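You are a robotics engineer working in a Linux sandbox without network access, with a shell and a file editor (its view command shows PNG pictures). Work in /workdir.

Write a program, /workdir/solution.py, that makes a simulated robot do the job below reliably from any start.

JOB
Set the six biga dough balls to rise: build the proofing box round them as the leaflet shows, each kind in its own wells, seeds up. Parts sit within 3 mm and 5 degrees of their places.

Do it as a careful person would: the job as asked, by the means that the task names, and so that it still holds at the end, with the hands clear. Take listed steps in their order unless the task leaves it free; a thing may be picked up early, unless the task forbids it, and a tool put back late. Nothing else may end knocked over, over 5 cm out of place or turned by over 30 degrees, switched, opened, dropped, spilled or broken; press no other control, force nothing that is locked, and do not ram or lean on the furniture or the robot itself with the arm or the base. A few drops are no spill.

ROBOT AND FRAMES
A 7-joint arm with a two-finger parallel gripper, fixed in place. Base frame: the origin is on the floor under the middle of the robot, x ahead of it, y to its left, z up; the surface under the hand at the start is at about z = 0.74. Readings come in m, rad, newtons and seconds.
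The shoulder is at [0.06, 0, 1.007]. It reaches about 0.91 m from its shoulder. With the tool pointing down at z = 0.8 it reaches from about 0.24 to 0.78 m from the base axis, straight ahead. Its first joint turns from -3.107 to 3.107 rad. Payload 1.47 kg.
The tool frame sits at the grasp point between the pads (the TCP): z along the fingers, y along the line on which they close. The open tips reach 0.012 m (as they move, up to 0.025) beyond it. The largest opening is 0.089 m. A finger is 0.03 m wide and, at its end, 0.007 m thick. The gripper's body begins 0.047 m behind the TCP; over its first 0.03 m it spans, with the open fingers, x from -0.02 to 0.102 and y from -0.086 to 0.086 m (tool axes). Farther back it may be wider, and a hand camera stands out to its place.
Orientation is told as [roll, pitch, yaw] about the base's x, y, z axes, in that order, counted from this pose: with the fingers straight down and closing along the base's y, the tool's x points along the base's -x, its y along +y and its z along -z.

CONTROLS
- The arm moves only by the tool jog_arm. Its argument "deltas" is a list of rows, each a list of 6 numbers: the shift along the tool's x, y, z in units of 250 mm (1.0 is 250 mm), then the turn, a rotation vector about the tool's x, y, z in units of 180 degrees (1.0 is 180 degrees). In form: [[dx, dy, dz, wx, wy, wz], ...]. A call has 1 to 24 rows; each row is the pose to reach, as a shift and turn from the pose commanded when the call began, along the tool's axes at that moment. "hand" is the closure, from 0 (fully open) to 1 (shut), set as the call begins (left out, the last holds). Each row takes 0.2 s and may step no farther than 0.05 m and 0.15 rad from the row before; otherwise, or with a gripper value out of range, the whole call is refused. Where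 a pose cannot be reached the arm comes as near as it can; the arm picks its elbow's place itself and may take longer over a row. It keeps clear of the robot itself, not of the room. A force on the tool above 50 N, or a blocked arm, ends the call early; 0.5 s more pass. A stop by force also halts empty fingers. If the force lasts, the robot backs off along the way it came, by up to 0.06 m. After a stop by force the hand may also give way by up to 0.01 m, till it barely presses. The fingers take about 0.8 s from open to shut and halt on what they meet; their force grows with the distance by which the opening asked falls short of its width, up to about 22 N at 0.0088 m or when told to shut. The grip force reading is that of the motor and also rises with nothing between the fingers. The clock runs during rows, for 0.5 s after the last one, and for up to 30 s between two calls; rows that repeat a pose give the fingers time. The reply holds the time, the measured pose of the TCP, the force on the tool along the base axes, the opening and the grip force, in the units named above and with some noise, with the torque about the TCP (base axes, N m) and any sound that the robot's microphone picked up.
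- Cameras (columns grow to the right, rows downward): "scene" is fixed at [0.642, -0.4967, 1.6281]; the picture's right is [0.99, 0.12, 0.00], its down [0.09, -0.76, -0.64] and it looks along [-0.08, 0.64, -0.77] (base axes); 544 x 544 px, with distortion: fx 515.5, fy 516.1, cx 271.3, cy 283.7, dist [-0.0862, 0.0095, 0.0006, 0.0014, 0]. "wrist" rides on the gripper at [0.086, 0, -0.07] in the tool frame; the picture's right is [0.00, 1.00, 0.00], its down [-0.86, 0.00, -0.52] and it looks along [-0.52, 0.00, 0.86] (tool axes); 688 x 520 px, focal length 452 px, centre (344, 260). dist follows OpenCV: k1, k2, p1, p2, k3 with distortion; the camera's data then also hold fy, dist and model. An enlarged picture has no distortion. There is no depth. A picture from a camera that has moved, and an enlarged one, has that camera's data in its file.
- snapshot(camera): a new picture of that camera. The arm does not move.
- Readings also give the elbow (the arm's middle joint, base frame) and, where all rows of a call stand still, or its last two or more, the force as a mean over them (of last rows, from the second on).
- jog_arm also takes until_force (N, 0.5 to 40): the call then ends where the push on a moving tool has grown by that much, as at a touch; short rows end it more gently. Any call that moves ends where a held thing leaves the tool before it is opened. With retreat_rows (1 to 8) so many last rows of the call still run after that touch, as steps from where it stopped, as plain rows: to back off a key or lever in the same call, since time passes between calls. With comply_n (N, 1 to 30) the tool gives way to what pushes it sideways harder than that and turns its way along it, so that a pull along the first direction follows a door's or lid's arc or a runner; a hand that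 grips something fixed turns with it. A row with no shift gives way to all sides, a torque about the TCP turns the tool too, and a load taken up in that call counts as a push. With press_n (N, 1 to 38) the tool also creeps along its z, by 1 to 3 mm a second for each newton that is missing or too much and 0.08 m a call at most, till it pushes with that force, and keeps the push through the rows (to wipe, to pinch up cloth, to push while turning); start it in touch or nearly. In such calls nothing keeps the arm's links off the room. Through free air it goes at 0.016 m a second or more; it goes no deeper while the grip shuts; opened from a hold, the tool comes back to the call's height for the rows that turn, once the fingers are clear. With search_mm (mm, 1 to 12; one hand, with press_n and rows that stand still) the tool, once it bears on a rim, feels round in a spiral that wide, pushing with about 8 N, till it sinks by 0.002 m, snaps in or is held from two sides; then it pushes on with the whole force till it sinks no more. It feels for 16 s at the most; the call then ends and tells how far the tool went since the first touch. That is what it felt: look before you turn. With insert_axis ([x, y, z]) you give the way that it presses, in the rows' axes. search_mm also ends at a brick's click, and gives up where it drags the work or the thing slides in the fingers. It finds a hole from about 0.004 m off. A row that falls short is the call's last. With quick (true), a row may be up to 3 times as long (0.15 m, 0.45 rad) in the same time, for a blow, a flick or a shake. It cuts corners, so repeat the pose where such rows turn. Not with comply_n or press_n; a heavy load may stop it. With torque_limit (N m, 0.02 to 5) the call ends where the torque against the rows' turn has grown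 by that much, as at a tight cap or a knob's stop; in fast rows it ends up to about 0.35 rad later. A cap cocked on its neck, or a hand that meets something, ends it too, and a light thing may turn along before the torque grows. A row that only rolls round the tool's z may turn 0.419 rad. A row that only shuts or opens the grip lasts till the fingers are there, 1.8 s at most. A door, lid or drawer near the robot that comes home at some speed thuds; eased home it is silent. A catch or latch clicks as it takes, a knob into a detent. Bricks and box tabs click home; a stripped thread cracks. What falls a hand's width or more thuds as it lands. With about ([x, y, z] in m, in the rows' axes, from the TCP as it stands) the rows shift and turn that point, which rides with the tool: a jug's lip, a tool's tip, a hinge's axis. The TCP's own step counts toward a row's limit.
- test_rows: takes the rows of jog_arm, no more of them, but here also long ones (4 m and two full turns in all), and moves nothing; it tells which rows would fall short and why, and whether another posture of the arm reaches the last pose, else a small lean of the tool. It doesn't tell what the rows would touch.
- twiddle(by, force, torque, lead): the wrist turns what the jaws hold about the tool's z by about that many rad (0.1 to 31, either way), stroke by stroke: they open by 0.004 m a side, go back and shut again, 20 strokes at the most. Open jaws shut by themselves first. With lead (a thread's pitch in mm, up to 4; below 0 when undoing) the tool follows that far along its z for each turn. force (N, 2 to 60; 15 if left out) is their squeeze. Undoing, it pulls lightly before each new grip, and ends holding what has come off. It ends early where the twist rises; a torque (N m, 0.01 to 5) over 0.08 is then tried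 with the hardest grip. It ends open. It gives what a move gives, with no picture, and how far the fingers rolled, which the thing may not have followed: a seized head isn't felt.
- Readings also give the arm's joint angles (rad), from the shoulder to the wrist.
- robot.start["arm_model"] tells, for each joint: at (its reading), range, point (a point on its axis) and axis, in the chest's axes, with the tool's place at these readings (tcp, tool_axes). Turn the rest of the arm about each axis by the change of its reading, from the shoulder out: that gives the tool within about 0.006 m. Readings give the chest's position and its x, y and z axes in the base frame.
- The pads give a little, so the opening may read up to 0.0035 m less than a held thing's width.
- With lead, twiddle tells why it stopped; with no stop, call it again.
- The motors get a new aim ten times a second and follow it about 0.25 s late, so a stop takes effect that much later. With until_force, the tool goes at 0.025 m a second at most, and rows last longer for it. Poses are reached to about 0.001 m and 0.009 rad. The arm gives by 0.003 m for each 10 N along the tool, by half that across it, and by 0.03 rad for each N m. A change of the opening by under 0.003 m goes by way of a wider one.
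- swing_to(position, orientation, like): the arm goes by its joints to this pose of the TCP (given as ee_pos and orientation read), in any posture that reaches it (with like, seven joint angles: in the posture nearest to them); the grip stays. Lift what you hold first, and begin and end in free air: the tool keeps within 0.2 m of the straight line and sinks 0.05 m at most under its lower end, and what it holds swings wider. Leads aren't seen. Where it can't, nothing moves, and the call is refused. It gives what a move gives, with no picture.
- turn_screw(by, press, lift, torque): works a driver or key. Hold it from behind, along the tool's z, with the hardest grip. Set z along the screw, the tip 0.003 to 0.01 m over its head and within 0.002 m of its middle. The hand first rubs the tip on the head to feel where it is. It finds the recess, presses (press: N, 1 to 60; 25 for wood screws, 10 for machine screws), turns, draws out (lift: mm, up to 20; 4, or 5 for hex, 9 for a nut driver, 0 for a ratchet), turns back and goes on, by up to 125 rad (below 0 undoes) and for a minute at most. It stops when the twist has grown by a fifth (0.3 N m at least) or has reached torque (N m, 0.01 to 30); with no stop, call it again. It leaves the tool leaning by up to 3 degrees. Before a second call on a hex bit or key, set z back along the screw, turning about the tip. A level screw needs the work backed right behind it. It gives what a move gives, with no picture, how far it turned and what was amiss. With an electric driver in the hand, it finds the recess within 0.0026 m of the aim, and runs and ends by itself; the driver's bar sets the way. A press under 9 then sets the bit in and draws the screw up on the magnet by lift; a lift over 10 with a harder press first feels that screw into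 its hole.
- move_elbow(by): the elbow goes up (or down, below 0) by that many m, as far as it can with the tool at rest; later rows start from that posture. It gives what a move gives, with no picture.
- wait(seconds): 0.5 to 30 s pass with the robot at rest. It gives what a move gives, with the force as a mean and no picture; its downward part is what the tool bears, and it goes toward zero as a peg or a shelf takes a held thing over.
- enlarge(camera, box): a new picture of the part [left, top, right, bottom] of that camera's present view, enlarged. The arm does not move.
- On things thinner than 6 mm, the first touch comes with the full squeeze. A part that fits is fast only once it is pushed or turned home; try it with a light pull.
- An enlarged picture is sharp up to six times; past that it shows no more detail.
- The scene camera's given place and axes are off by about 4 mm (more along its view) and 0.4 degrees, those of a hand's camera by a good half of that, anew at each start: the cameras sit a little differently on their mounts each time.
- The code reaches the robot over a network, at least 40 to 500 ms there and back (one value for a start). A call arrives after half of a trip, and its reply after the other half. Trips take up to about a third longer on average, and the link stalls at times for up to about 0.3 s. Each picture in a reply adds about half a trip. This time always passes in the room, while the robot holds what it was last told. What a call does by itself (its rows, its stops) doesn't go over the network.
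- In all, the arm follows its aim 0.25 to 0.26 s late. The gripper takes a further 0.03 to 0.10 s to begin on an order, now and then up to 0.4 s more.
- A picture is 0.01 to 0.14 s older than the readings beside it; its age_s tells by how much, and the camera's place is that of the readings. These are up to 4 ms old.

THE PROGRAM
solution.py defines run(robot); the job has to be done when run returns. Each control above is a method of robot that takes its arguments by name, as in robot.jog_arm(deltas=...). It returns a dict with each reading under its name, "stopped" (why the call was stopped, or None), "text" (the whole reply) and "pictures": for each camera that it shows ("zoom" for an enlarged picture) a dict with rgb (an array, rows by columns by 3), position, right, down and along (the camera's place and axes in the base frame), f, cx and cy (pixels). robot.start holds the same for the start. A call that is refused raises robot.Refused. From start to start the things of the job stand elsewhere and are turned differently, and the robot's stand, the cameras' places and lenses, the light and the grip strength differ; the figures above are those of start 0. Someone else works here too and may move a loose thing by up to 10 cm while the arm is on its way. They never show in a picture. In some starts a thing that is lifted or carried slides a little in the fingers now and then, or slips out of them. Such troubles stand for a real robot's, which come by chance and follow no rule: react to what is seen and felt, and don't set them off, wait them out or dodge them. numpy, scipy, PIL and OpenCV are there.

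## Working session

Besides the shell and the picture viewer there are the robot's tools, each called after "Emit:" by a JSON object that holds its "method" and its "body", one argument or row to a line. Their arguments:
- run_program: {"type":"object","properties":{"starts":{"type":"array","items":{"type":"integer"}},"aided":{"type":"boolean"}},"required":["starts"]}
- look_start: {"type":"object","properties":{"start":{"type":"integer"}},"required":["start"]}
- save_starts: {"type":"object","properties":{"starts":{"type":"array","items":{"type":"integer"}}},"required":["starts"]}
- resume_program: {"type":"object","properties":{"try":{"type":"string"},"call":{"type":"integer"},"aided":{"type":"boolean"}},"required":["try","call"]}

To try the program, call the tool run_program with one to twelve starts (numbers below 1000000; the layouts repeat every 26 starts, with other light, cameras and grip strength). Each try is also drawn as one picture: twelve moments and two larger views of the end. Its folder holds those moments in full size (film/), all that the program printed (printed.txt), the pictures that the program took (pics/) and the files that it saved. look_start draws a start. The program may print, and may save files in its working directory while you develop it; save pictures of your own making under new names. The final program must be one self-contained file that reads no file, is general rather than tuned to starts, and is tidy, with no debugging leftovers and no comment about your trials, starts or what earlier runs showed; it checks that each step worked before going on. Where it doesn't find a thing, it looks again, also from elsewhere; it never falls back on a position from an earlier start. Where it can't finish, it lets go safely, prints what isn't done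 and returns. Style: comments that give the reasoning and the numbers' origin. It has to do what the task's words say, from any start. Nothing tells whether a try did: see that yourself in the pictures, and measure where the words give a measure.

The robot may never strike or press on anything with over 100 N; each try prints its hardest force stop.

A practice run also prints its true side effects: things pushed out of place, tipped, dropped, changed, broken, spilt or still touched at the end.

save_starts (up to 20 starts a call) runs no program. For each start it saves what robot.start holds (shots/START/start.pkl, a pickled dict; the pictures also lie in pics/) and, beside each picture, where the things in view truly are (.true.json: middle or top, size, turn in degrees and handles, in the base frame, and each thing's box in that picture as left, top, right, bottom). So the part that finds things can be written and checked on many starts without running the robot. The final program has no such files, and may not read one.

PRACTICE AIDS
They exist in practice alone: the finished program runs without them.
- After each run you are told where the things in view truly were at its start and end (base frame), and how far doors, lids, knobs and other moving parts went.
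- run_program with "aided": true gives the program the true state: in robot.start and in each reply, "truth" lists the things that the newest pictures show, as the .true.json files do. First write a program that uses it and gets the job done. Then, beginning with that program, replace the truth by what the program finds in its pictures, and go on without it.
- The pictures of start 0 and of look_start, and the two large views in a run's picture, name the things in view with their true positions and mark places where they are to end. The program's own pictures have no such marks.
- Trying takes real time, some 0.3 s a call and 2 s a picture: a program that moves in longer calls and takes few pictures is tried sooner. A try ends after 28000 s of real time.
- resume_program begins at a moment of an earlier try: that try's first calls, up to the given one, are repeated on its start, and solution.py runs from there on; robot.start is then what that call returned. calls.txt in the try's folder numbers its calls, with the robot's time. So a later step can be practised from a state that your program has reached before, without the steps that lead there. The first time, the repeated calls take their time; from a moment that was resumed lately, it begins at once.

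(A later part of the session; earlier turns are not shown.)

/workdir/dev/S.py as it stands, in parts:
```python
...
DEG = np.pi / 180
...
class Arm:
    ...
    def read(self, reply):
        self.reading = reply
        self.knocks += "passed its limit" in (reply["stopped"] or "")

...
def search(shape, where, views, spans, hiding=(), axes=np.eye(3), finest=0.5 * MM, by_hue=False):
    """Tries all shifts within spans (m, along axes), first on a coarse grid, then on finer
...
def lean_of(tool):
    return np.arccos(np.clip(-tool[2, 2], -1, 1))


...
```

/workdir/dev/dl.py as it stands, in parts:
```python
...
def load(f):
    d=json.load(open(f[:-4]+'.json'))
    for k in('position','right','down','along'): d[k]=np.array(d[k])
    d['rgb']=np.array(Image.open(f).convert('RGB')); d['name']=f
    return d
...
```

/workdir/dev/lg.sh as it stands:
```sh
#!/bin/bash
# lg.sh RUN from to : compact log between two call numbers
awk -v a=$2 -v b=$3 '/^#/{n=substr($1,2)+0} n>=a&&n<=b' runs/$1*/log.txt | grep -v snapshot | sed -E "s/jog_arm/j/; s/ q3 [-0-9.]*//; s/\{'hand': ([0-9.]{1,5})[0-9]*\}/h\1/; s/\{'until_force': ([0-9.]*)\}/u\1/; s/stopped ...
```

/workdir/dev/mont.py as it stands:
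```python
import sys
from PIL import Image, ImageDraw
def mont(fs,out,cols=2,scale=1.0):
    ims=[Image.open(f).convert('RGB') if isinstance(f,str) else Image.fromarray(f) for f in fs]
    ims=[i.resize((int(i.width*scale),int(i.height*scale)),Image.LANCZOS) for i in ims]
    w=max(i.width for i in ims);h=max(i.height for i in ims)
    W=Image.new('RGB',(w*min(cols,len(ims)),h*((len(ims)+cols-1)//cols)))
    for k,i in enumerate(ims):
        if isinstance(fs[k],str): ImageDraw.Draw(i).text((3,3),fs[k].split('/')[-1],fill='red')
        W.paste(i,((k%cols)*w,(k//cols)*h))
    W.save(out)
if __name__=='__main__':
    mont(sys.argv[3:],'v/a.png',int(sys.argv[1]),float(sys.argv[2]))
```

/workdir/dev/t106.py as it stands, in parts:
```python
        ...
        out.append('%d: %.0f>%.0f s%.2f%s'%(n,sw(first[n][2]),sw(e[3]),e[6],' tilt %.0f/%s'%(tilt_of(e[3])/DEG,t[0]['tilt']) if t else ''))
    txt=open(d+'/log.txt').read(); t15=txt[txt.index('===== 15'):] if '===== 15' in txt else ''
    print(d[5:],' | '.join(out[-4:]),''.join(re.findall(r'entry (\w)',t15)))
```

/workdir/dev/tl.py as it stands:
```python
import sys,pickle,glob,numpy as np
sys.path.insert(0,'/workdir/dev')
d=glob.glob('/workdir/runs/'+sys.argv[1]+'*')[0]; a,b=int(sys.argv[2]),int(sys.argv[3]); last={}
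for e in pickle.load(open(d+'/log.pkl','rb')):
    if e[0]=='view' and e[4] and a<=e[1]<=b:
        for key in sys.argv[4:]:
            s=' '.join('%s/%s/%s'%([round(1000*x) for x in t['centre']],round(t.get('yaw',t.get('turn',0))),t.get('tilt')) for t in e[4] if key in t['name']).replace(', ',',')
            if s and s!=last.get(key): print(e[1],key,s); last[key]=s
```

```bash
cd /workdir; dev/lg.sh 041_start292 417 452 170 | awk '/fit .*PANE|fit None/{c++; if(c>3) next} /^#/{c=0} {print}' | head -90; python3 dev/tl.py 041_start292 417 456 "long side pane"
```

```text
#417 820.2 j 1 h0.831 [541.9,342.8,897.2] F [-0.1,-0.1,0.6] [0.,-0.02,-0.01] gap 14.8/0N 
#418 822.4 swing_to 0  [360.6,583.5,907.1] F [-0.1,0.3,0.] [-0.01,0.01,0.04] gap 14.8/0N 
  fit LONG_PANE [419.] d [0.55,-2.14,0.12] [-20.29,-0.6,-1.33] sup 0.99 0.98 at [389.6,564.74,748.7] -28.85
#420 825.0 j 2 u4 [360.,584.,887.3] F [0.5,-0.2,0.3] [-0.02,-0.01,-0.01] gap 14.8/0N 
  fit LONG_PANE [419.,421.] d [0.03,0.04,-0.27] [-0.32,0.12,-0.44] sup 0.98 0.95 at [389.65,564.76,748.43] -28.88
#422 828.0 j 11 u4 [359.2,584.,847.1] F [0.5,0.9,-0.7] [0.,0.02,-0.05] gap 14.8/0N 
#423 829.0 j 1 h1.0 [358.8,583.8,846.9] F [-1.5,-0.1,0.] [-0.01,-0.02,0.] gap 5.1/21N 
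#424 830.6 j 5  [359.4,585.2,876.3] F [-0.3,0.3,-0.2] [0.03,0.04,-0.02] gap 5.1/20N 
#425 832.4 j 6  [359.2,585.3,972.6] F [0.2,0.2,-0.9] [0.01,0.01,0.05] gap 5.1/21N 
  fit None [426.] d [-0.21,-0.23,1.76] [-1.56,3.76,-1.72] sup 1.00 1.00 at [389.82,566.3,872.2] -28.78
#427 835.4 j 10  [374.,280.1,971.7] F [0.1,0.4,-1.] [0.02,0.01,0.02] gap 5.1/21N 
  fit None [428.] d [-0.21,-0.25,0.24] [0.01,1.34,0.23] sup 1.00 1.00 at [395.45,250.7,871.1] -52.86
  fit BASE [428.] d [3.1,1.25,-0.] [0.,0.,4.08] sup 0.86 0.76 at [498.29,260.4,740.25] -52.67
  fit BASE [428.] d [0.28,1.25,-0.] [0.,0.,2.44] sup 0.83 0.67 at [496.59,262.65,740.25] -52.76
#429 837.0 j 3  [405.8,240.3,973.9] F [-0.3,0.2,-0.8] [0.06,0.04,-0.01] gap 5.1/21N 
#430 838.2 j 2 u4 [405.8,240.6,963.1] F [-0.8,-0.2,-0.3] [0.04,0.,0.02] gap 5.1/20N 
  fit None [431.] d [0.28,-0.05,-0.2] [-0.45,-0.68,-0.94] sup 0.99 0.99 at [427.13,211.39,862.72] -52.81
  fit BASE [428.,431.] d [0.18,-0.09,-0.] [0.,0.,1.45] sup 0.77 0.17 at [496.62,262.45,740.25] -52.68
  fit BASE [428.,431.] d [0.02,-0.08,-0.] [0.,0.,1.3] sup 0.79 0.16 at [496.54,262.58,740.25] -52.69
settle [1.41,-0.63,0.52] [0.62,-4.06,2.12]
#432 839.8 j 2  [407.3,239.5,963.8] F [0.2,0.2,-1.] [0.03,0.01,-0.01] gap 5.1/21N 
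settle [-0.09,0.47,-0.18] [0.62,-4.06,2.12]
#433 841.0 j 3  [407.2,239.5,963.7] F [-0.3,0.,-0.5] [0.06,0.,0.01] gap 5.1/21N 
#434 843.4 j 9 u3 [407.6,239.8,955.8] F [-0.3,0.2,-1.3] [0.04,0.02,0.] gap 5.1/20N 
#435 844.6 j 3  [407.6,239.8,955.6] F [-0.4,-0.4,-1.2] [0.01,0.05,0.02] gap 5.1/21N 
entry False [-0.1,-0.4,-0.7,-0.05,0.05,0.01] -0.009457 -3.021
  fit None [436.] d [-0.06,0.32,0.27] [-0.55,0.15,0.41] sup 0.94 0.92 at [429.24,210.76,854.95] -52.83
swung 0.1478
#437 846.0 j 18 u7 [407.1,240.9,950.4] F [-1.1,-0.4,-0.5] [-0.03,0.03,0.04] gap 5.1/20N TOUCH3
left 89.83
#438 847.3 j 17 u7 [406.9,241.5,946.] F [-0.1,-1.3,-1.1] [0.03,0.04,-0.01] gap 5.1/21N TOUCH3
left 85.77
#439 850.1 j 17 u7 [408.6,239.1,903.1] F [0.9,-2.3,0.] [-0.03,-0.02,0.04] gap 4.9/20N TOUCH11
left 42.8
#440 851.4 j 8 u7 [408.8,238.6,901.9] F [2.5,-3.2,-0.4] [0.,0.,0.] gap 4.8/21N TOUCH3
left 41.59
#441 852.5 j 8 u7 [408.7,238.3,901.] F [1.7,-3.8,0.2] [-0.07,-0.05,0.01] gap 4.8/20N TOUCH3
left 40.85
#442 854.2 j 6  [407.5,239.5,965.1] F [0.5,0.,0.] [0.03,0.02,-0.02] gap 4.8/21N 
#443 855.2 j 2  [406.4,239.6,964.7] F [0.1,0.4,-1.] [0.04,-0.01,0.] gap 4.8/21N 
#444 856.2 j 2 u4 [406.5,240.8,964.5] F [0.1,1.4,-0.6] [0.04,-0.01,-0.01] gap 4.8/21N 
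  fit None [445.] d [0.73,0.01,0.13] [-5.,-54.64,-0.85] sup 0.39 0.36 at [431.55,208.58,866.11] -52.59
  fit None [445.] d [0.73,0.01,0.13] [-5.,-54.64,-0.85] sup 0.39 0.36 at [431.55,208.58,866.11] -52.59
  fit None [445.] d [0.63,0.08,1.84] [-3.85,-41.22,-1.62] sup 0.37 0.27 at [431.04,209.26,859.85] -52.55
  fit BASE [428.,445.] d [-0.4,0.14,-0.] [0.,0.,1.25] sup 0.73 0.31 at [496.4,262.98,740.25] -52.61
  fit BASE [428.,445.] d [-0.4,0.14,-0.] [0.,0.,1.26] sup 0.73 0.31 at [496.4,262.98,740.25] -52.61
settle [-5.41,7.16,5.56] [113.21,76.91,-0.17]
#446 858.3 j 2  [407.2,235.7,974.9] F [-0.2,-0.2,-1.7] [0.03,0.04,0.02] gap 4.8/21N 
settle [2.43,0.74,0.16] [7.76,-0.85,0.6]
#447 859.3 j 2  [410.,235.8,974.9] F [0.3,0.2,-1.] [0.02,0.,-0.01] gap 4.8/21N 
settle [-0.74,-0.34,0.31] [-1.02,2.44,0.62]
#448 860.3 j 2  [408.6,237.1,974.4] F [1.5,-0.5,-0.6] [0.01,0.02,-0.01] gap 4.8/20N 
#449 861.5 j 3  [408.7,237.,974.4] F [0.4,-0.9,-0.4] [0.01,0.01,-0.02] gap 4.8/21N 
#450 863.7 j 8 u3 [409.3,236.5,967.6] F [-0.5,0.4,-0.3] [0.05,0.02,-0.04] gap 4.8/20N 
#451 864.9 j 3  [409.1,236.5,967.7] F [0.,0.,-0.4] [0.06,-0.01,-0.02] gap 4.8/21N 
entry False [-0.4,0.9,0.,0.05,-0.02,0.] 0.02758 -2.508
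  fit None [452.] d [0.,-0.02,1.06] [4.46,0.77,-2.48] sup 0.87 0.78 at [427.51,212.65,854.66] -52.48
swung 0.7693
419 long side pane [390,565,797]/-29/1 [564,313,809]/-53/0
426 long side pane [390,567,922]/-29/1 [564,313,809]/-53/0
428 long side pane [396,251,921]/-53/0 [564,313,809]/-53/0
431 long side pane [428,212,913]/-53/0 [564,313,809]/-53/0
436 long side pane [429,211,906]/-53/0 [564,313,809]/-53/0
445 long side pane [433,206,932]/-53/22 [564,313,809]/-53/0
452 long side pane [433,206,929]/-53/15 [564,313,809]/-53/0
```

```bash
cd /workdir; dev/lg.sh 041_start273 362 402 170 | awk '/fit .*PANE|fit None/{c++; if(c>3) next} /^#/{c=0} {print}' | head -100; python3 dev/tl.py 041_start273 362 410 "long side pane"
```

```text
#362 729.6 j 3 u4 [714.3,274.8,883.8] F [0.4,-0.2,0.1] [-0.01,0.,0.] gap 15.1/0N 
  fit LONG_PANE [361.,363.] d [-0.62,0.32,-0.34] [-0.16,0.41,0.55] sup 0.88 0.88 at [695.17,346.22,747.05] -76.68
#364 732.8 j 11 u4 [709.9,285.4,845.4] F [-0.1,0.2,0.4] [-0.01,0.04,0.] gap 15.1/0N 
#365 734.0 j 1 h1.0 [710.6,285.4,845.5] F [2.4,0.6,-0.6] [0.02,-0.1,-0.02] gap 4.8/27N 
#366 735.7 j 5  [712.8,285.3,874.8] F [0.6,0.5,-0.8] [-0.06,-0.01,-0.04] gap 4.8/26N 
#367 737.6 j 6  [712.5,285.5,972.6] F [0.4,-0.4,-0.6] [-0.04,-0.03,-0.02] gap 4.8/27N 
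  fit None [368.] d [-2.9,3.2,0.76] [-5.51,52.73,-22.52] sup 0.90 0.83 at [707.08,349.96,873.49] -75.45
#369 738.9 j 2  [712.2,285.7,976.] F [-0.9,0.1,-1.1] [-0.07,0.,-0.05] gap 4.8/27N 
#370 741.9 swing_to 0  [466.4,191.6,1015.6] F [0.2,0.3,-0.5] [-0.02,0.02,-0.02] gap 4.8/27N 
#371 745.6 swing_to 0  [440.6,193.3,970.9] F [-0.5,-0.4,-1.1] [0.08,0.01,0.] gap 4.8/26N 
  fit None [372.] d [1.33,-0.98,1.33] [3.84,-32.63,-1.] sup 0.82 0.72 at [437.65,124.89,873.36] 87.14
  fit None [372.] d [1.33,-0.98,1.33] [3.84,-32.63,-1.] sup 0.82 0.72 at [437.65,124.89,873.36] 87.14
  fit None [372.] d [0.4,-0.99,0.91] [3.27,-43.42,-1.83] sup 0.81 0.72 at [437.58,123.13,870.79] 87.20
  fit BASE [372.] d [-0.4,-0.38,-0.] [0.,0.,-1.61] sup 0.77 0.69 at [521.83,75.13,739.85] 87.04
  fit BASE [372.] d [-0.4,-0.37,-0.] [0.,0.,-1.64] sup 0.77 0.69 at [521.82,75.12,739.85] 87.04
#373 747.2 j 3  [436.9,144.8,971.2] F [0.,0.5,-1.8] [0.03,-0.01,-0.01] gap 4.8/26N 
#374 748.3 j 2 u4 [438.1,144.1,962.5] F [0.,0.4,-1.2] [0.07,0.01,-0.01] gap 4.8/26N 
  fit None [375.] d [0.34,-0.38,1.72] [0.18,-6.88,-2.43] sup 0.90 0.11 at [434.87,78.04,861.5] 87.16
  fit BASE [372.,375.] d [0.1,-0.08,-0.] [0.,0.,0.29] sup 0.82 0.86 at [521.91,75.22,739.85] 87.06
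  fit BASE [372.,375.] d [0.1,-0.08,-0.] [0.,0.,0.29] sup 0.82 0.86 at [521.91,75.22,739.85] 87.06
settle [1.65,1.58,1.34] [7.32,-5.31,-1.8]
#376 749.9 j 2  [439.9,145.4,964.4] F [0.1,-0.4,-0.8] [0.13,-0.01,-0.01] gap 4.8/26N 
settle [-1.55,-0.63,0.07] [-1.67,7.73,-3.03]
#377 750.9 j 2  [439.,143.9,964.3] F [-0.4,-0.2,-1.7] [0.06,-0.04,0.01] gap 4.8/27N 
settle [-0.04,1.33,-0.14] [2.86,1.67,-3.1]
#378 751.9 j 2  [438.7,145.3,963.9] F [0.7,0.,-1.5] [0.08,-0.01,0.02] gap 4.8/26N 
#379 753.1 j 3  [438.7,145.2,964.] F [0.6,-0.6,-1.5] [0.05,-0.03,-0.03] gap 4.8/27N 
#380 755.4 j 8 u3 [439.8,146.2,956.3] F [-0.3,0.1,-1.] [0.02,-0.01,0.01] gap 4.8/27N 
#381 756.5 j 3  [439.7,146.,956.6] F [0.,-0.1,-0.4] [0.07,-0.01,0.] gap 4.8/27N 
entry False [-0.6,0.5,1.1,0.02,0.02,0.03] -0.01895 -2.556
  fit None [382.] d [0.76,0.09,1.17] [-0.27,-10.89,0.87] sup 0.77 0.66 at [437.31,79.77,854.6] 87.19
  fit None [382.] d [0.76,0.09,1.17] [-0.27,-10.89,0.87] sup 0.77 0.66 at [437.31,79.77,854.6] 87.19
  fit None [382.] d [-0.67,0.05,0.54] [-1.17,-12.21,0.59] sup 0.77 0.67 at [437.27,78.47,851.75] 87.22
swung -10.89
#383 760.5 j 18 u7 [438.8,145.1,892.5] F [-0.4,0.4,-1.5] [0.07,-0.02,0.01] gap 4.8/26N TOUCH15
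left 30.92
#384 761.5 j 6 u7 [439.2,144.9,891.8] F [0.2,0.4,0.2] [-0.06,0.03,-0.03] gap 4.8/27N TOUCH2
left 29.94
#385 763.4 j 6  [437.7,145.3,962.9] F [-0.3,0.2,-0.3] [0.05,0.,0.02] gap 4.8/26N 
#386 764.4 j 2  [438.5,144.1,963.4] F [-0.2,0.8,-1.7] [0.06,-0.04,0.03] gap 4.8/27N 
#387 765.4 j 2 u4 [438.6,144.6,964.3] F [-0.6,0.1,-1.4] [0.06,0.01,-0.01] gap 4.8/26N 
  fit None [388.] d [-1.62,-0.03,1.47] [4.83,-29.57,-2.08] sup 0.22 0.06 at [435.34,75.25,862.3] 87.00
  fit None [388.] d [-1.62,-0.03,1.47] [4.83,-29.57,-2.08] sup 0.22 0.06 at [435.34,75.25,862.3] 87.00
  fit None [388.] d [-1.15,-0.14,1.86] [2.56,-37.99,-1.71] sup 0.26 0.17 at [435.4,74.69,858.32] 87.02
  fit BASE [372.,388.] d [0.06,0.14,-0.] [0.,0.,-0.07] sup 0.86 0.98 at [521.78,75.29,739.85] 87.05
  fit BASE [372.,388.] d [0.06,0.14,-0.] [0.,0.,-0.07] sup 0.86 0.98 at [521.78,75.29,739.85] 87.05
settle [2.83,26.05,-27.86] [382.2,-24.41,4.56]
#389 768.7 j 5  [438.3,137.8,965.] F [0.1,0.3,-0.9] [0.05,-0.02,0.] gap 4.8/27N 
settle [0.54,-0.6,-0.39] [5.07,1.64,1.52]
#390 769.7 j 2  [438.7,137.7,965.3] F [0.6,-0.3,-1.6] [0.06,-0.02,-0.02] gap 4.8/27N 
settle [0.14,-0.5,-0.69] [5.07,1.64,1.52]
#391 770.9 j 3  [438.7,137.7,965.3] F [-0.2,-0.8,-0.8] [0.03,0.03,-0.01] gap 4.8/27N 
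#392 773.3 j 9 u3 [439.5,135.9,956.8] F [0.2,-0.2,-2.1] [0.06,-0.02,0.01] gap 4.8/27N 
#393 774.6 j 3  [439.5,135.8,956.8] F [-0.4,0.1,-0.7] [0.07,-0.01,-0.01] gap 4.8/27N 
entry False [-0.2,0.9,0.1,0.04,-0.04,0.] -0.042 -2.805
  fit None [394.] d [0.73,0.03,-0.58] [-0.51,-2.09,2.16] sup 0.93 0.66 at [437.09,79.5,855.78] 86.84
swung -2.09
#395 778.7 j 19 u7 [438.9,134.9,888.6] F [0.7,-0.7,-1.2] [0.06,-0.02,0.01] gap 4.8/26N TOUCH17
left 28.19
#396 779.7 j 5 u7 [439.2,134.8,888.5] F [-1.7,-0.7,0.9] [-0.01,0.03,0.02] gap 5.3/27N TOUCH2
left 27.91
#397 781.5 j 6  [439.2,137.4,965.5] F [-0.2,0.1,-1.4] [0.04,0.02,0.01] gap 4.5/27N 
#398 782.5 j 2  [440.,135.2,964.9] F [0.1,-0.2,-0.9] [0.04,0.02,0.03] gap 4.5/27N 
#399 783.6 j 2 u4 [439.8,135.2,963.3] F [-0.9,0.7,-0.7] [0.07,0.,0.] gap 4.5/26N 
  fit None [400.] d [2.13,0.13,0.29] [-2.97,11.78,0.69] sup 0.26 0.26 at [438.18,82.43,861.24] 87.20
  fit None [400.] d [2.13,0.13,0.29] [-2.97,11.78,0.69] sup 0.26 0.26 at [438.18,82.43,861.24] 87.20
  fit None [400.] d [2.84,0.05,0.07] [-2.63,17.07,1.69] sup 0.25 0.21 at [438.11,83.67,857.2] 87.14
  fit BASE [372.,400.] d [0.25,-0.08,-0.] [0.,0.,0.35] sup 0.87 0.93 at [521.87,75.54,739.85] 87.07
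  fit BASE [372.,400.] d [0.26,-0.08,-0.] [0.,0.,0.34] sup 0.87 0.92 at [521.87,75.55,739.85] 87.07
settle [0.29,13.56,-5.45] [225.38,-16.58,0.12]
#401 786.0 j 3  [438.2,127.4,972.8] F [0.1,0.,-1.1] [0.05,-0.03,-0.01] gap 4.5/26N 
settle [0.29,-2.29,-1.49] [-5.9,1.84,6.63]
#402 787.0 j 2  [438.5,125.6,970.6] F [0.6,0.6,-0.6] [0.04,0.01,-0.03] gap 4.5/27N 
settle [-0.61,0.84,0.15] [6.2,2.9,-3.81]
363 long side pane [658,337,797]/-77/1 [697,346,797]/-77/1
368 long side pane [657,337,797]/-77/0 [704,349,926]/-77/8
372 long side pane [657,337,797]/-77/0 [436,129,925]/86/3
375 long side pane [657,337,797]/-77/0 [433,81,915]/86/1
382 long side pane [657,337,797]/-77/0 [435,83,909]/86/1
388 long side pane [657,337,797]/-77/0 [433,76,940]/85/23
394 long side pane [657,337,797]/-77/0 [435,82,909]/85/1
400 long side pane [657,337,797]/-77/0 [436,76,942]/86/24
407 long side pane [657,337,797]/-77/0 [434,72,929]/86/11
```

```bash
cd /workdir; cat dev/pc.py; ls dev/*.py | tr '\n' ' '; cat dev/ov.py 2>/dev/null | head -40
```

```text
# pc.py RUN cols scale call... : pictures of a clean run by call number
import sys,glob,os,json,numpy as np
from PIL import Image,ImageDraw
from mont import mont
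def files(run):
    d=glob.glob('/workdir/runs/'+run+'*')[0]
    calls=[int(l.split()[0]) for l in open(d+'/calls.txt') if 'snapshot' in l]
    fs=sorted(glob.glob(d+'/pics/*.png'),key=lambda f:int(os.path.basename(f).split('_')[0]))[-len(calls):]
    return dict(zip(calls,fs))
if __name__=='__main__':
    F=files(sys.argv[1]); ims=[]
    want=[]
    for a in sys.argv[4:]:
        if '-' in a: lo,hi=map(int,a.split('-')); want+=[n for n in F if lo<=n<=hi]
        else: want.append(int(a))
    for n in want:
        I=Image.open(F[n]).convert('RGB'); j=json.load(open(F[n][:-4]+'.json'))
        ImageDraw.Draw(I).text((3,3),'#%d'%n,fill='red',font_size=24); ims.append(np.array(I)); print(n,np.round(j['position'],3),np.round(j['along'],2))
    mont(ims,'/workdir/v/a.png',int(sys.argv[2]),float(sys.argv[3]))
dev/S.py dev/build.py dev/clean_v1.py dev/dl.py dev/ed.py dev/explore_head.py dev/inh.py dev/mont.py dev/off.py dev/pc.py dev/res.py dev/rl.py dev/st.py dev/sv.py dev/t1.py dev/t10.py dev/t100.py dev/t101.py dev/t102.py dev/t103.py dev/t104.py dev/t105.py dev/t106.py dev/t11.py dev/t12.py dev/t13.py dev/t14.py dev/t15.py dev/t16.py dev/t17.py dev/t18.py dev/t19.py dev/t2.py dev/t20.py dev/t21.py dev/t22.py dev/t23.py dev/t24.py dev/t25.py dev/t26.py dev/t27.py dev/t28.py dev/t29.py dev/t3.py dev/t30.py dev/t31.py dev/t32.py dev/t33.py dev/t34.py dev/t4.py dev/t40.py dev/t41.py dev/t42.py dev/t43.py dev/t44.py dev/t45.py dev/t46.py dev/t47.py dev/t48.py dev/t49.py dev/t5.py dev/t50.py dev/t51.py dev/t52.py dev/t53.py dev/t54.py dev/t55.py dev/t56.py dev/t57.py dev/t58.py dev/t59.py dev/t6.py dev/t60.py dev/t61.py dev/t62.py dev/t63.py dev/t64.py dev/t65.py dev/t66.py dev/t67.py dev/t68.py dev/t69.py dev/t7.py dev/t70.py dev/t71.py dev/t72.py dev/t73.py dev/t74.py dev/t75.py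 dev/t76.py dev/t77.py dev/t78.py dev/t79.py dev/t8.py dev/t80.py dev/t81.py dev/t82.py dev/t83.py dev/t84.py dev/t85.py dev/t86.py dev/t87.py dev/t88.py dev/t89.py dev/t9.py dev/t90.py dev/t91.py dev/t92.py dev/t93.py dev/t94.py dev/t95.py dev/t96.py dev/t97.py dev/t98.py dev/t99.py dev/tl.py dev/tt.py dev/x_aided.py dev/x_balls.py dev/x_close.py dev/x_collect.py dev/x_debug.py dev/x_q.py dev/x_run.py dev/x_run2.py dev/x_side.py dev/x_survey.py dev/x_tilt.py dev/x_tmp.py dev/zb.py dev/zz.py 
```

```bash
cd /workdir; python3 dev/pc.py 041_start273 3 0.8 363 368 372 375 382 388; cp v/a.png v/p273.png; python3 dev/pc.py 041_start292 3 0.8 428 431 436 445 452 458-470 | head -8; cp v/a.png v/p292.png; cat dev/st.py dev/rl.py
```

```text
363 [0.738 0.174 0.924] [-0.19  0.73 -0.65]
368 [0.73  0.183 1.01 ] [-0.09  0.77 -0.63]
372 [0.448 0.298 1.006] [-0.06 -0.79 -0.61]
375 [0.446 0.248 1.001] [-0.06 -0.77 -0.64]
382 [0.447 0.25  0.996] [-0.06 -0.77 -0.64]
388 [0.446 0.247 1.005] [-0.06 -0.76 -0.65]
428 [0.322 0.349 1.042] [ 0.31 -0.42 -0.85]
431 [0.354 0.31  1.034] [ 0.31 -0.42 -0.85]
436 [0.356 0.309 1.026] [ 0.31 -0.42 -0.85]
445 [0.355 0.31  1.035] [ 0.32 -0.42 -0.85]
452 [0.363 0.297 1.049] [ 0.25 -0.32 -0.91]
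458 [0.362 0.298 1.057] [ 0.25 -0.32 -0.91]
465 [0.362 0.295 1.053] [ 0.25 -0.31 -0.92]
470 [0.365 0.29  1.002] [ 0.24 -0.31 -0.92]
import sys,pickle,glob,types,numpy as np,time
sys.path.insert(0,'/workdir/dev')
import S
from S import *
S.note=lambda *a:None
np.set_printoptions(suppress=True,linewidth=200,precision=2)
def restore(c, st):
    a = c.arm; a.rest, a.rest_tool, a.pivots, a.axes, a.limits = st["model"]
    c.lens.fix, c.lens.cast, c.table = st['fix'], st['cast'], st['table'].astype(float); c.walls = st.get('walls', c.walls); c.drawn = st.get('drawn', 0); c.arm.aim = st['aim']; c.arm.asked_gap = st['asked']
    for t, (k, w, h, si, lost) in zip(c.things, st['things']):
        assert k==t.kind.name
        t.home = w; t.where, t.host, t.seat, t.lost = w, c.things[h] if h >= 0 else None, STEPS[si[0]][2] if si else None, lost
s0=pickle.load(open(glob.glob('/workdir/shots/*/start.pkl')[0],'rb'))
def cell(d,k=0):
    st=[e[1] for e in pickle.load(open(d+'/log.pkl','rb')) if e[0]=='state'][k]
    c=Job(types.SimpleNamespace(start=s0)); restore(c,st); return c
def layouts(k=0):
    seen=set()
    for d in sorted(glob.glob('/workdir/runs/0*'))[::-1]:
        n=int(d.split('start')[1].split('_')[0])%26
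        if n in seen: continue
        try: c=cell(d,k)
        except Exception as e: continue
        seen.add(n); yield n,d,c
import pickle,numpy as np,json,glob,os
from dl import *
from S import *
np.set_printoptions(suppress=True,linewidth=200,precision=2)
class Run:
    def __init__(s,d):
        d=glob.glob('runs/'+d+'*')[0] if not os.path.exists(d) else d
        s.dir=d; s.log=pickle.load(open(d+'/log.pkl','rb'))
        s.V=[e for e in s.log if e[0]=='view']; s.fits=[e for e in s.log if e[0]=='fit']
        fs=sorted(glob.glob(d+'/pics/*.png'),key=lambda f:int(os.path.basename(f).split('_')[0]))[-len(s.V):]
        s.file={e[1]:f for e,f in zip(s.V,fs)}; s.e={e[1]:e for e in s.V}
        s.lens=Lens(); L=[e[1] for e in s.log if e[0]=='lens']
        if L: s.lens.fix=L[-1]
    def view(s,n,lens=None):
        e=s.e[n]; p=load(s.file[n]); T=e[2]
        v=View({'pictures':{'w':p},'ee_pos':T[:3,3],'orientation':Rot.from_matrix(T[:3,:3]@FINGERS_DOWN).as_euler('xyz'),'finger_gap':e[3]},'w',lens or s.lens)
        v.raw=p['rgb']; v.n=n; v.truth=e[4]; return v
    def fitsof(s,n): return [(getattr(S,e[1]),e[3]) for e in s.fits if e[4] and e[4][-1]==n and e[1]]
    def show(s,ns,cols=3,scale=.75,out='v/a.png'):
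        ims=[]
        for n in ns:
            I=Image.fromarray(draw(s.view(n),s.fitsof(n))); ImageDraw.Draw(I).text((3,3),'#%d'%n,fill='red'); ims.append(np.array(I))
        mont(ims,out,cols,scale)
if __name__=='__main__':
    import sys
    r=Run(sys.argv[1]); r.show([int(a) for a in sys.argv[4:]],int(sys.argv[2]),float(sys.argv[3]))
```

View /workdir/v/p273.png

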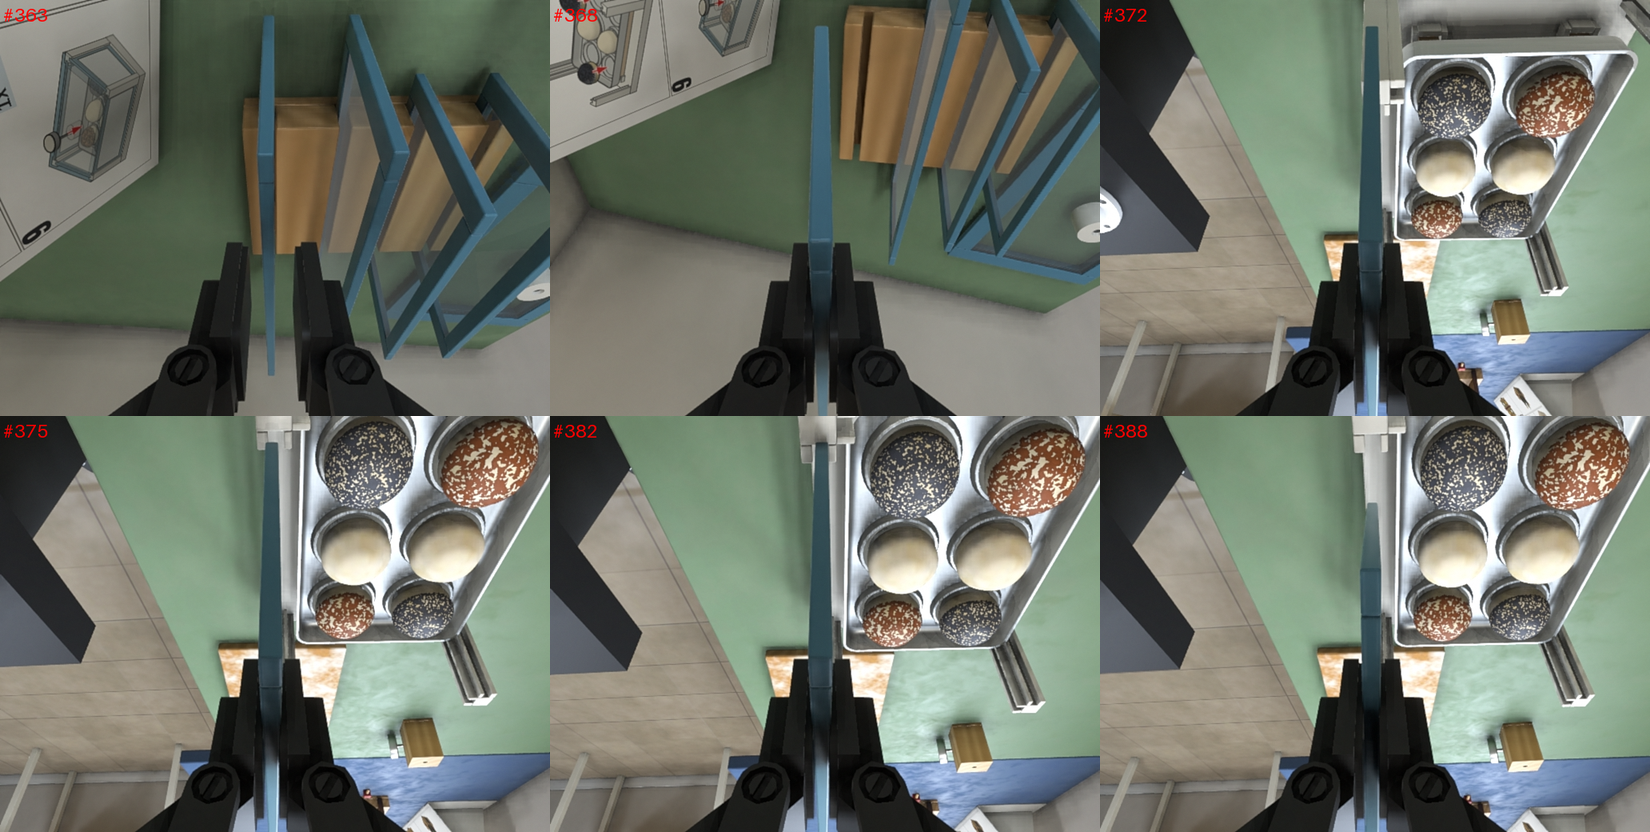

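View /workdir/v/p292.png

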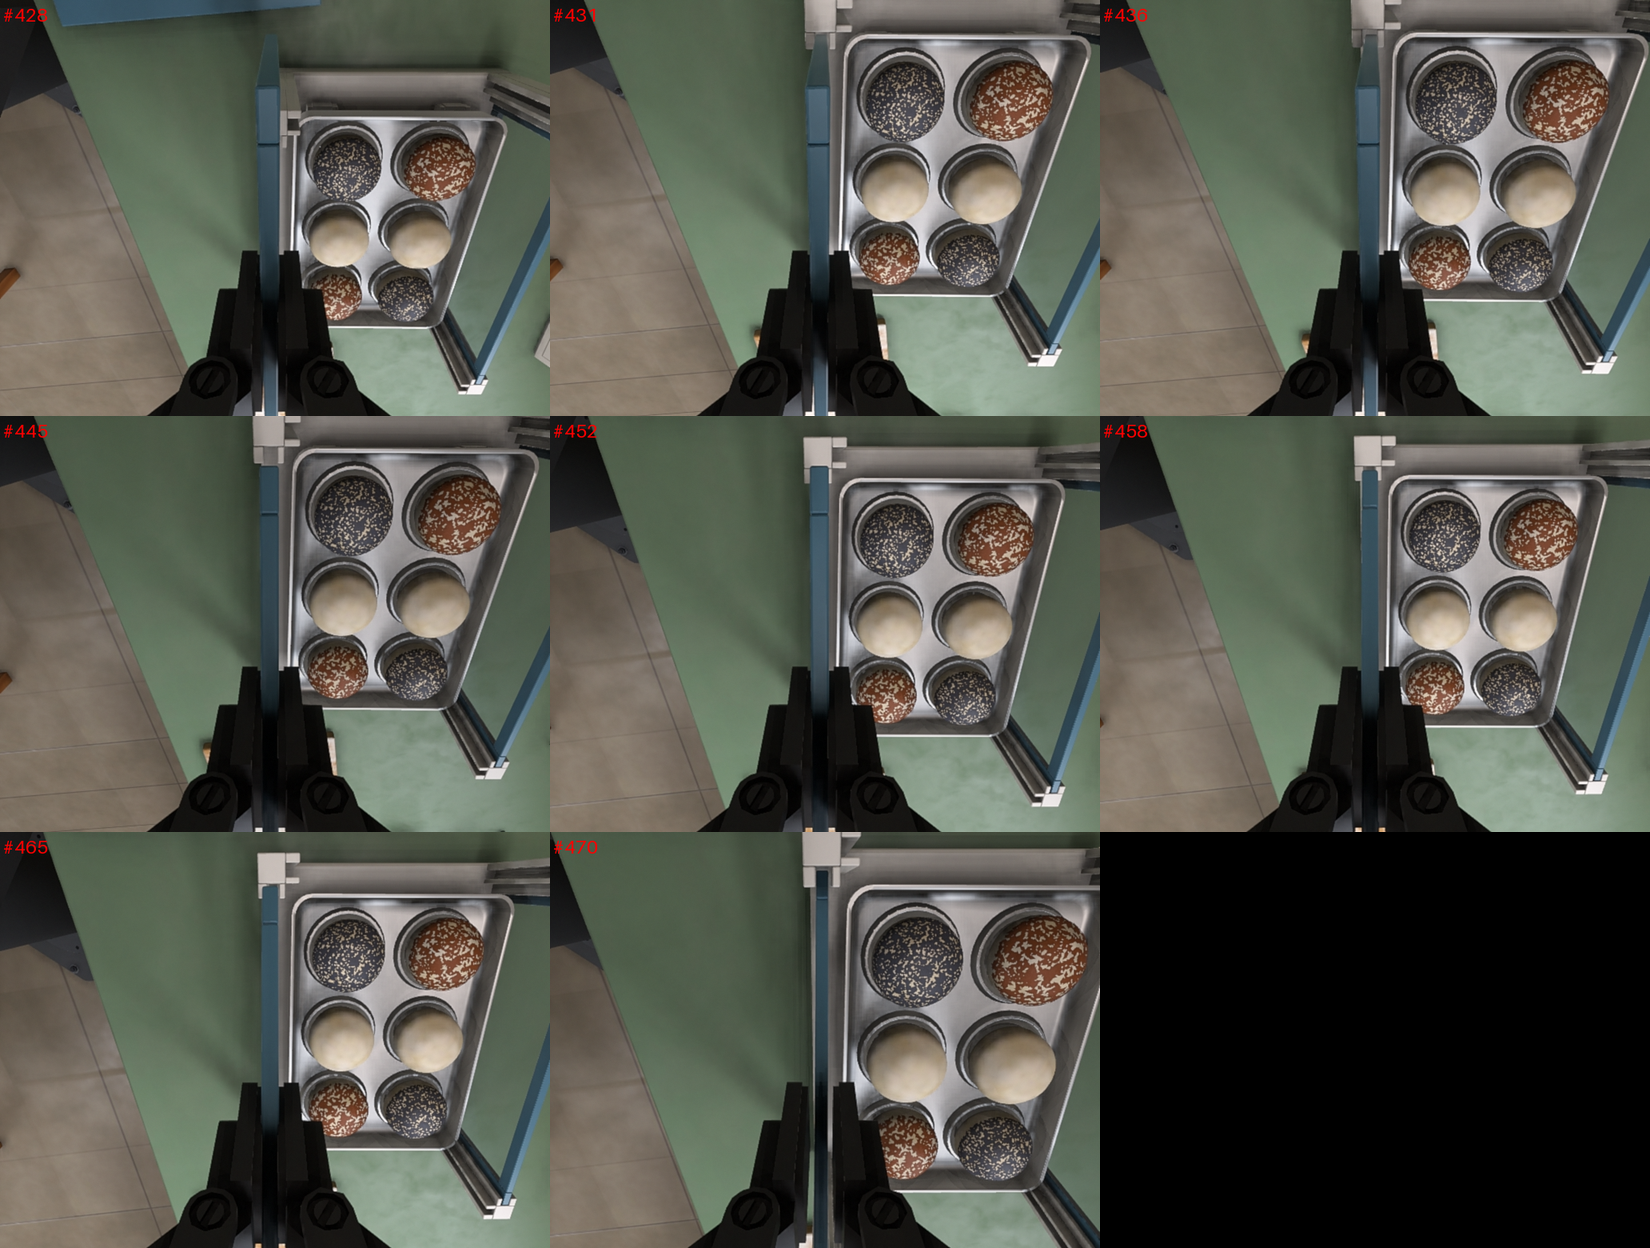

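```bash
cd /workdir; cat > dev/t107.py <<'EOF'
import sys,pickle,glob,numpy as np,re
sys.path.insert(0,'dev')
from S import *
np.set_printoptions(suppress=True,precision=1,linewidth=200)
tot=0
for d in sorted(glob.glob('runs/03[1-9]*')+glob.glob('runs/041*')):
    try: L=pickle.load(open(d+'/log.pkl','rb'))
    except Exception: continue
    txt=open(d+'/log.txt').read()
    V={e[1]:e for e in L if e[0]=='view'}
    for m in re.finditer(r'===== (1[0-3]) (\w+)(.*?)(?======|\Z)',txt,re.S):
        t=m.group(3); ev=re.findall(r'(?m)^(entry T|entry F|swung \S+|left \S+|TROUBLE.*)',t)
        ev=[e if not e.startswith(('left','swung')) else e[0]+str(round(float(e.split()[1]))) for e in ev]
        if not ev: continue
        tot+=1
        n=re.search(r'entry.*?#(\d+) snapshot',t,re.S); lean=round(lean_of(V[int(n.group(1))][2])/DEG) if n else -1
        if len(ev)>3 or lean>8: print(d[5:],m.group(1),m.group(2),'lean',lean,' '.join(e.replace('entry ','e')[:30] for e in ev)[:200])
print(tot)
EOF
python3 dev/t107.py
```

```text
032_start105 13 short lean 0 eF s-1 l95 eF s1 l-3
032_start124 10 long lean 17 eF eF s2 l-4
032_start124 12 short lean 0 TROUBLE the short side pane is eF s0 l-2
032_start75 10 long lean 18 eF s-1 l-2
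032_start75 11 long lean 0 TROUBLE the long side pane is  eF s0 l-2
032_start75 13 short lean 0 TROUBLE the short side pane is eF s0 l-2
032_start77 10 long lean 19 eF s-14 eF s-3 l-4
032_start78 11 long lean 1 eF eF s-2 l-2
032_start78 13 short lean 0 TROUBLE a move ended early (st eF s0 l-2
032_start80 11 long lean 0 eF s1 l91 l-3
032_start82 10 long lean 18 eF s-1 l-3
034_start216 10 long lean 19 eF s-2 l-1
034_start216 11 long lean 0 eF s0 l93 l89 l88 eF s0 l-2
034_start219 10 long lean -1 TROUBLE the long side pane is  TROUBLE there is no way to tak TROUBLE there is no way to tak TROUBLE there is no way to tak TROUBLE there is no way to tak TROUBLE there is no way to tak TROUBLE there 
034_start221 10 long lean 20 eF s-8 l89 l89 eF s-5 l-3
034_start221 11 long lean 9 TROUBLE a move ended early (st eF s-3 l95 l91 l88 l86 l83 eT eF eF eF s17 TROUBLE the long side pane doe eF s1 l-2
034_start222 11 long lean 0 eF eF s-1 l90 l88 l85 l83 l53 eF s-56 eF s-17 TROUBLE the long side pane doe eF s-18 eF s-8 l-3
034_start222 12 short lean 0 eF eF eF s-1 l-2
037_start239 12 short lean 0 TROUBLE a move ended early (st eF s-2 l-4
037_start255 10 long lean 18 eF s0 l-3
037_start256 10 long lean 2 eF s-12 l11 l11 eF eF eF s-10 l6 l6 eT eF eF TROUBLE the long side pane doe eF s-7 l6 l6 eF s-7 l6 l6 eF s12 l7 l7 TROUBLE the long side pane doe eF s2 l8 l8 eF s-4 l7 l7 eT eF s-3 l7 l6 TROUBLE the l
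039_start256 11 long lean 2 eF s-40 eF eF s-31 eF s1 l94 l44 l21 l21 TROUBLE the long side pane doe eF s101 eF s3 l-1 TROUBLE the long side pane is  TROUBLE the long side pane is  TROUBLE a long side pane is no
041_start273 10 long lean 19 eF s-11 l31 l30 eF s-2 l28 l28 eF s2 l3 l3 TROUBLE the long side pane is  TROUBLE the long side pane is  TROUBLE a long side pane is no
041_start276 10 long lean 10 eF s-1 l94 l94 eF s-3 l94 l92 l91 eF s17 TROUBLE the long side pane doe eF s0 l-3
041_start280 10 long lean 18 eF s1 l-3
041_start292 11 long lean 0 eF s0 l90 l86 l43 l42 l41 eF s1 l9 l9 eF s-3 l1 TROUBLE the long side pane is  TROUBLE the long side pane is  TROUBLE a long side pane is no
147
```

```bash
cd /workdir; dev/lg.sh 041_start274 575 590 170 | head -20; python3 dev/tl.py 041_start274 575 600 "short side pane" "slotted pane stand"; python3 dev/pc.py 041_start274 3 0.6 575-596 | head -7
```

```text
#575 1274.7 j 1 h0.831 [475.5,-10.2,902.9] F [-0.4,0.1,-0.1] [0.02,-0.01,-0.03] gap 14.9/0N 
#576 1277.4 swing_to 0  [590.,222.,906.7] F [0.,-1.4,0.] [-0.01,0.02,0.02] gap 14.9/0N 
  fit SHORT_PANE [577.] d [0.6,-2.35,-0.27] [1.67,2.19,1.89] sup 1.00 1.00 at [591.45,214.1,748.23] -65.29
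#578 1279.3 j 3 u4 [588.9,219.3,887.6] F [-0.2,0.3,-0.8] [0.01,0.,0.02] gap 14.9/0N 
  fit SHORT_PANE [577.,579.] d [-0.09,-0.12,-0.44] [-0.72,0.37,0.67] sup 0.98 1.00 at [591.3,214.13,747.79] -65.26
#580 1282.4 j 11 u4 [588.8,219.5,846.9] F [-0.9,0.1,0.] [0.03,0.03,-0.03] gap 14.9/0N 
#581 1283.7 j 1 h1.0 [588.9,219.5,847.] F [0.3,0.3,-0.6] [0.01,-0.04,0.04] gap 5.1/26N 
#582 1285.3 j 5  [589.2,220.2,877.2] F [-0.3,-0.3,-0.6] [-0.03,0.02,-0.01] gap 5.1/25N 
#583 1287.6 j 6  [586.8,220.7,973.5] F [0.3,0.2,0.2] [-0.01,0.,-0.04] gap 0.0/22N stopped in row 6: the held thing left the tool; the commanded pose is  stopped in row 6:
TROUBLE a move ended early (stopped in row 6: the held thing left the tool; the commanded pose is now the measured one)
#584 1289.3 j 1 h0.0 [586.8,220.8,973.4] F [-0.7,-0.6,0.] [-0.01,0.01,0.] gap 88.7/0N 
#585 1292.0 swing_to 0  [554.5,200.4,1057.4] F [0.,0.3,0.1] [0.01,0.02,0.] gap 88.7/0N 
#587 1294.6 swing_to 0  [582.9,272.2,1054.4] F [-0.4,-0.5,-0.8] [-0.04,0.,-0.03] gap 88.7/0N 
  fit SHORT_PANE [586.,588.] d [-0.,-2.02,0.] [0.,0.,12.05] sup 0.16 0.10 at [612.8,186.15,748.] 24.03
  search SHORT_PANE [586.,588.] d [13.7,6.11,0.] sup 0.29 0.37 at [626.5,192.26,748.]
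  fit SHORT_PANE [586.,588.] d [-1.77,0.04,0.1] [0.,0.,1.6] sup 0.14 0.04 at [624.86,191.57,748.1] 24.13
  fit SHORT_PANE [586.,588.] d [0.03,0.04,0.09] [0.,0.,0.11] sup 0.14 0.04 at [624.87,191.62,748.19] 24.13
  fit SHORT_PANE [586.,588.] d [0.,2.06,0.] [0.,0.,14.86] sup 0.08 0.01 at [567.18,273.89,748.] 24.20
  search SHORT_PANE [586.,588.] d [-39.96,-5.62,0.] sup 0.31 0.34 at [527.23,268.27,748.]
  fit SHORT_PANE [586.,588.] d [0.44,0.33,0.51] [0.,0.,0.13] sup 0.10 0.05 at [527.5,268.75,748.51] 24.20
577 short side pane [469,-10,809]/178/0 [591,215,797]/-65/0
586 short side pane [469,-10,809]/178/0 [631,235,772]/-66/90
577 [0.555 0.299 0.978] [ 0.21 -0.47 -0.86]
579 [0.553 0.297 0.958] [ 0.21 -0.47 -0.86]
586 [0.589 0.214 1.162] [-0.    0.01 -1.  ]
588 [0.574 0.342 1.14 ] [ 0.04 -0.34 -0.94]
590 [0.667 0.114 1.14 ] [-0.21  0.28 -0.94]
592 [0.53  0.24  1.157] [ 0.16 -0.07 -0.98]
594 [0.418 0.218 1.28 ] [ 0. -0. -1.]
```

View /workdir/v/a.png

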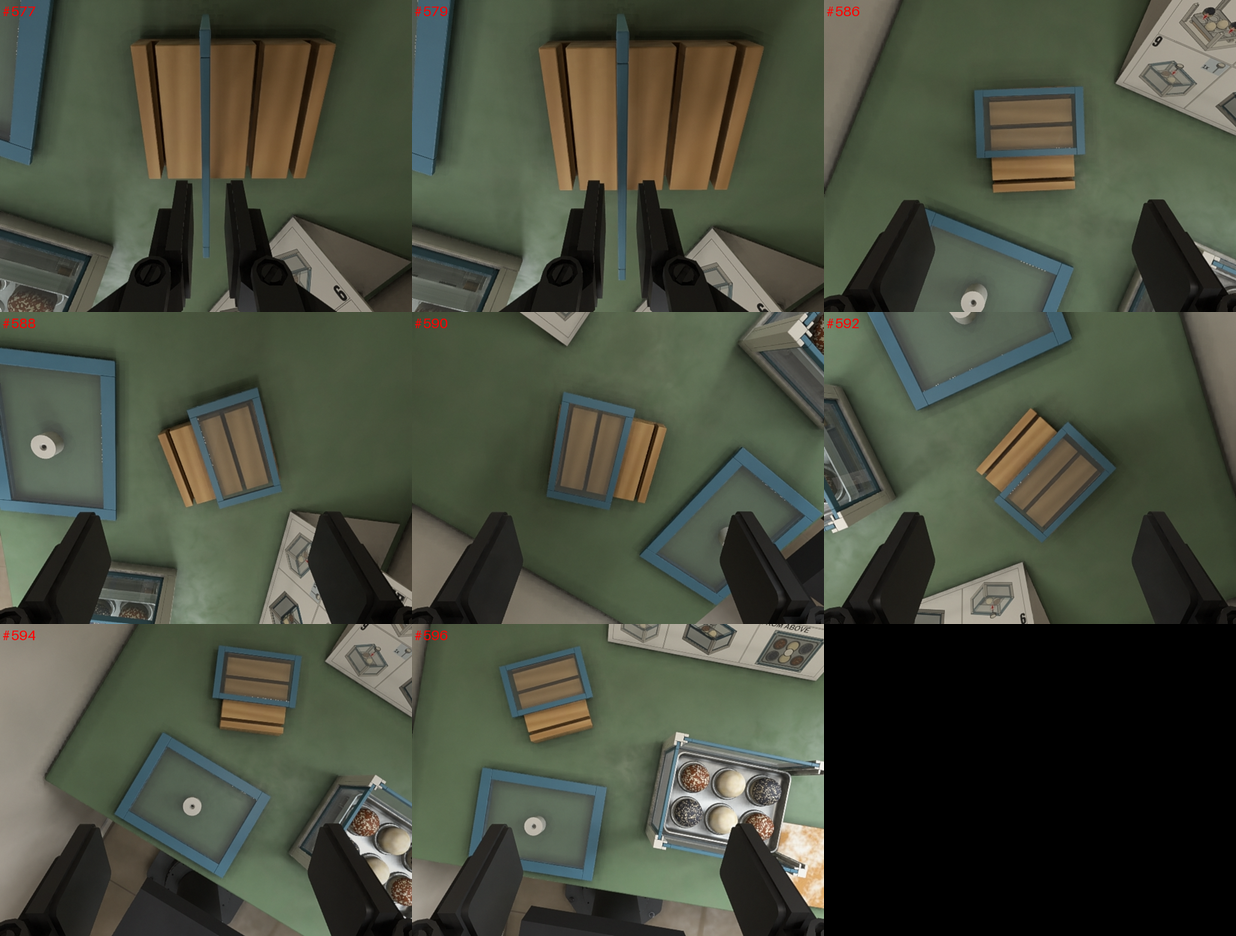

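```bash
cd /workdir; dev/lg.sh 041_start279 132 150 150 | grep -v "search BALL \[[0-9.]*,[0-9.]*,[0-9.]*\]" | head -24; python3 dev/tl.py 041_start279 132 150 "floured dough ball" "thermometer block" "dial thermometer" | cut -c1-150 | head -22; grep -n "FOUND floured d\|FOUND thermo\|FOUND dial\|LOST\|TROUBLE\|^lay" runs/041_start279/log.txt | cut -c1-120
```

```text
#132 292.4 j 1 h0.0 [373.4,249.4,897.2] F [0.5,0.2,0.5] [0.03,0.02,0.01] gap 88.6/0N 
#133 298.5 swing_to 0  [790.3,-28.7,890.4] F [-0.4,0.5,-0.6] [-0.03,0.,0.03] gap 88.6/0N 
#135 306.4 swing_to 0  [790.6,13.8,889.4] F [0.7,0.2,-0.6] [0.,-0.04,0.02] gap 88.6/0N 
#137 308.4 swing_to 0  [782.2,19.1,889.1] F [0.6,-0.1,-0.4] [0.,0.03,-0.01] gap 88.6/0N 
lean 13.93 0.7015 0.6897 [846.,-9.5,758.75]
#139 325.2 j 1 h0.346 [782.1,19.1,888.7] F [0.2,-0.3,0.] [-0.02,0.05,0.04] gap 57.6/0N 
#140 326.5 j 2  [780.6,20.2,897.3] F [-0.7,0.2,-0.3] [0.01,-0.02,0.02] gap 57.6/0N 
#141 333.6 swing_to 0  [784.1,-25.3,899.6] F [-0.7,0.2,0.8] [-0.02,-0.02,-0.02] gap 57.6/0N 
  search BALL [142.] d [-0.5,0.,0.5] sup 0.77 0.77 at [845.5,-9.,740.5]
  search BALL [142.] d [0.5,0.,0.] sup 0.77 0.77 at [846.,-9.,740.]
#143 339.1 j 7 u4 [822.,-15.5,810.3] F [-0.5,0.4,0.4] [0.02,-0.01,0.] gap 57.6/0N 
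  search BALL [142.,144.] d [-0.5,0.,1.] sup 0.77 0.77 at [845.5,-9.,741.]
  search BALL [142.,144.] d [1.,0.,0.] sup 0.76 0.75 at [846.5,-9.,740.]
#145 342.3 j 11 u4 [831.2,-13.6,790.8] F [-0.3,-0.5,-0.1] [-0.01,-0.02,0.01] gap 57.6/0N TOUCH8
#146 343.7 j 3  [821.3,-16.4,810.5] F [0.2,-0.1,-0.2] [0.,0.01,0.02] gap 57.6/0N 
TROUBLE the hand touched something on its way
#147 345.8 j 6  [784.1,-24.6,900.] F [0.5,0.4,0.4] [-0.01,-0.01,-0.03] gap 57.6/0N 
#148 347.2 j 1 h0.0 [784.2,-24.6,899.6] F [-0.5,-0.1,-0.4] [0.01,-0.02,0.] gap 89.0/0N 
#149 351.3 swing_to 0  [140.2,374.6,1175.7] F [0.2,0.2,-0.3] [-0.02,0.01,-0.02] gap 89.0/0N 
134 floured dough ball [537,-8,770]/93/0 [846,-9,758]/141/0
194:FOUND floured dough ball [845.,-7.5,740.] -0 0
195:FOUND floured dough ball [777.,47.5,740.] -0 0
392:FOUND dial thermometer [950.66,151.03,743.49] 1.694 73.25
693:TROUBLE the hand touched something on its way
745:LOST flax seed dough ball 0.3404
870:TROUBLE the floured dough ball is not where it was
909:FOUND floured dough ball [846.,-8.5,740.] -0 0
1062:TROUBLE the floured dough ball is not where it was
1099:FOUND floured dough ball [665.,9.5,752.] -0 0
1133:TROUBLE there is no way to take the floured dough ball
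1283:TROUBLE there is no way to take the floured dough ball
1433:TROUBLE there is no way to take the floured dough ball
1583:TROUBLE there is no way to take the floured dough ball
1745:TROUBLE the hand touched something on its way
1864:FOUND thermometer block [784.39,46.55,741.65] 43.76 0
1898:TROUBLE there is no way to take the floured dough ball
1949:LOST floured dough ball 0.521
2042:FOUND floured dough ball [452.5,78.,740.] -0 0
```

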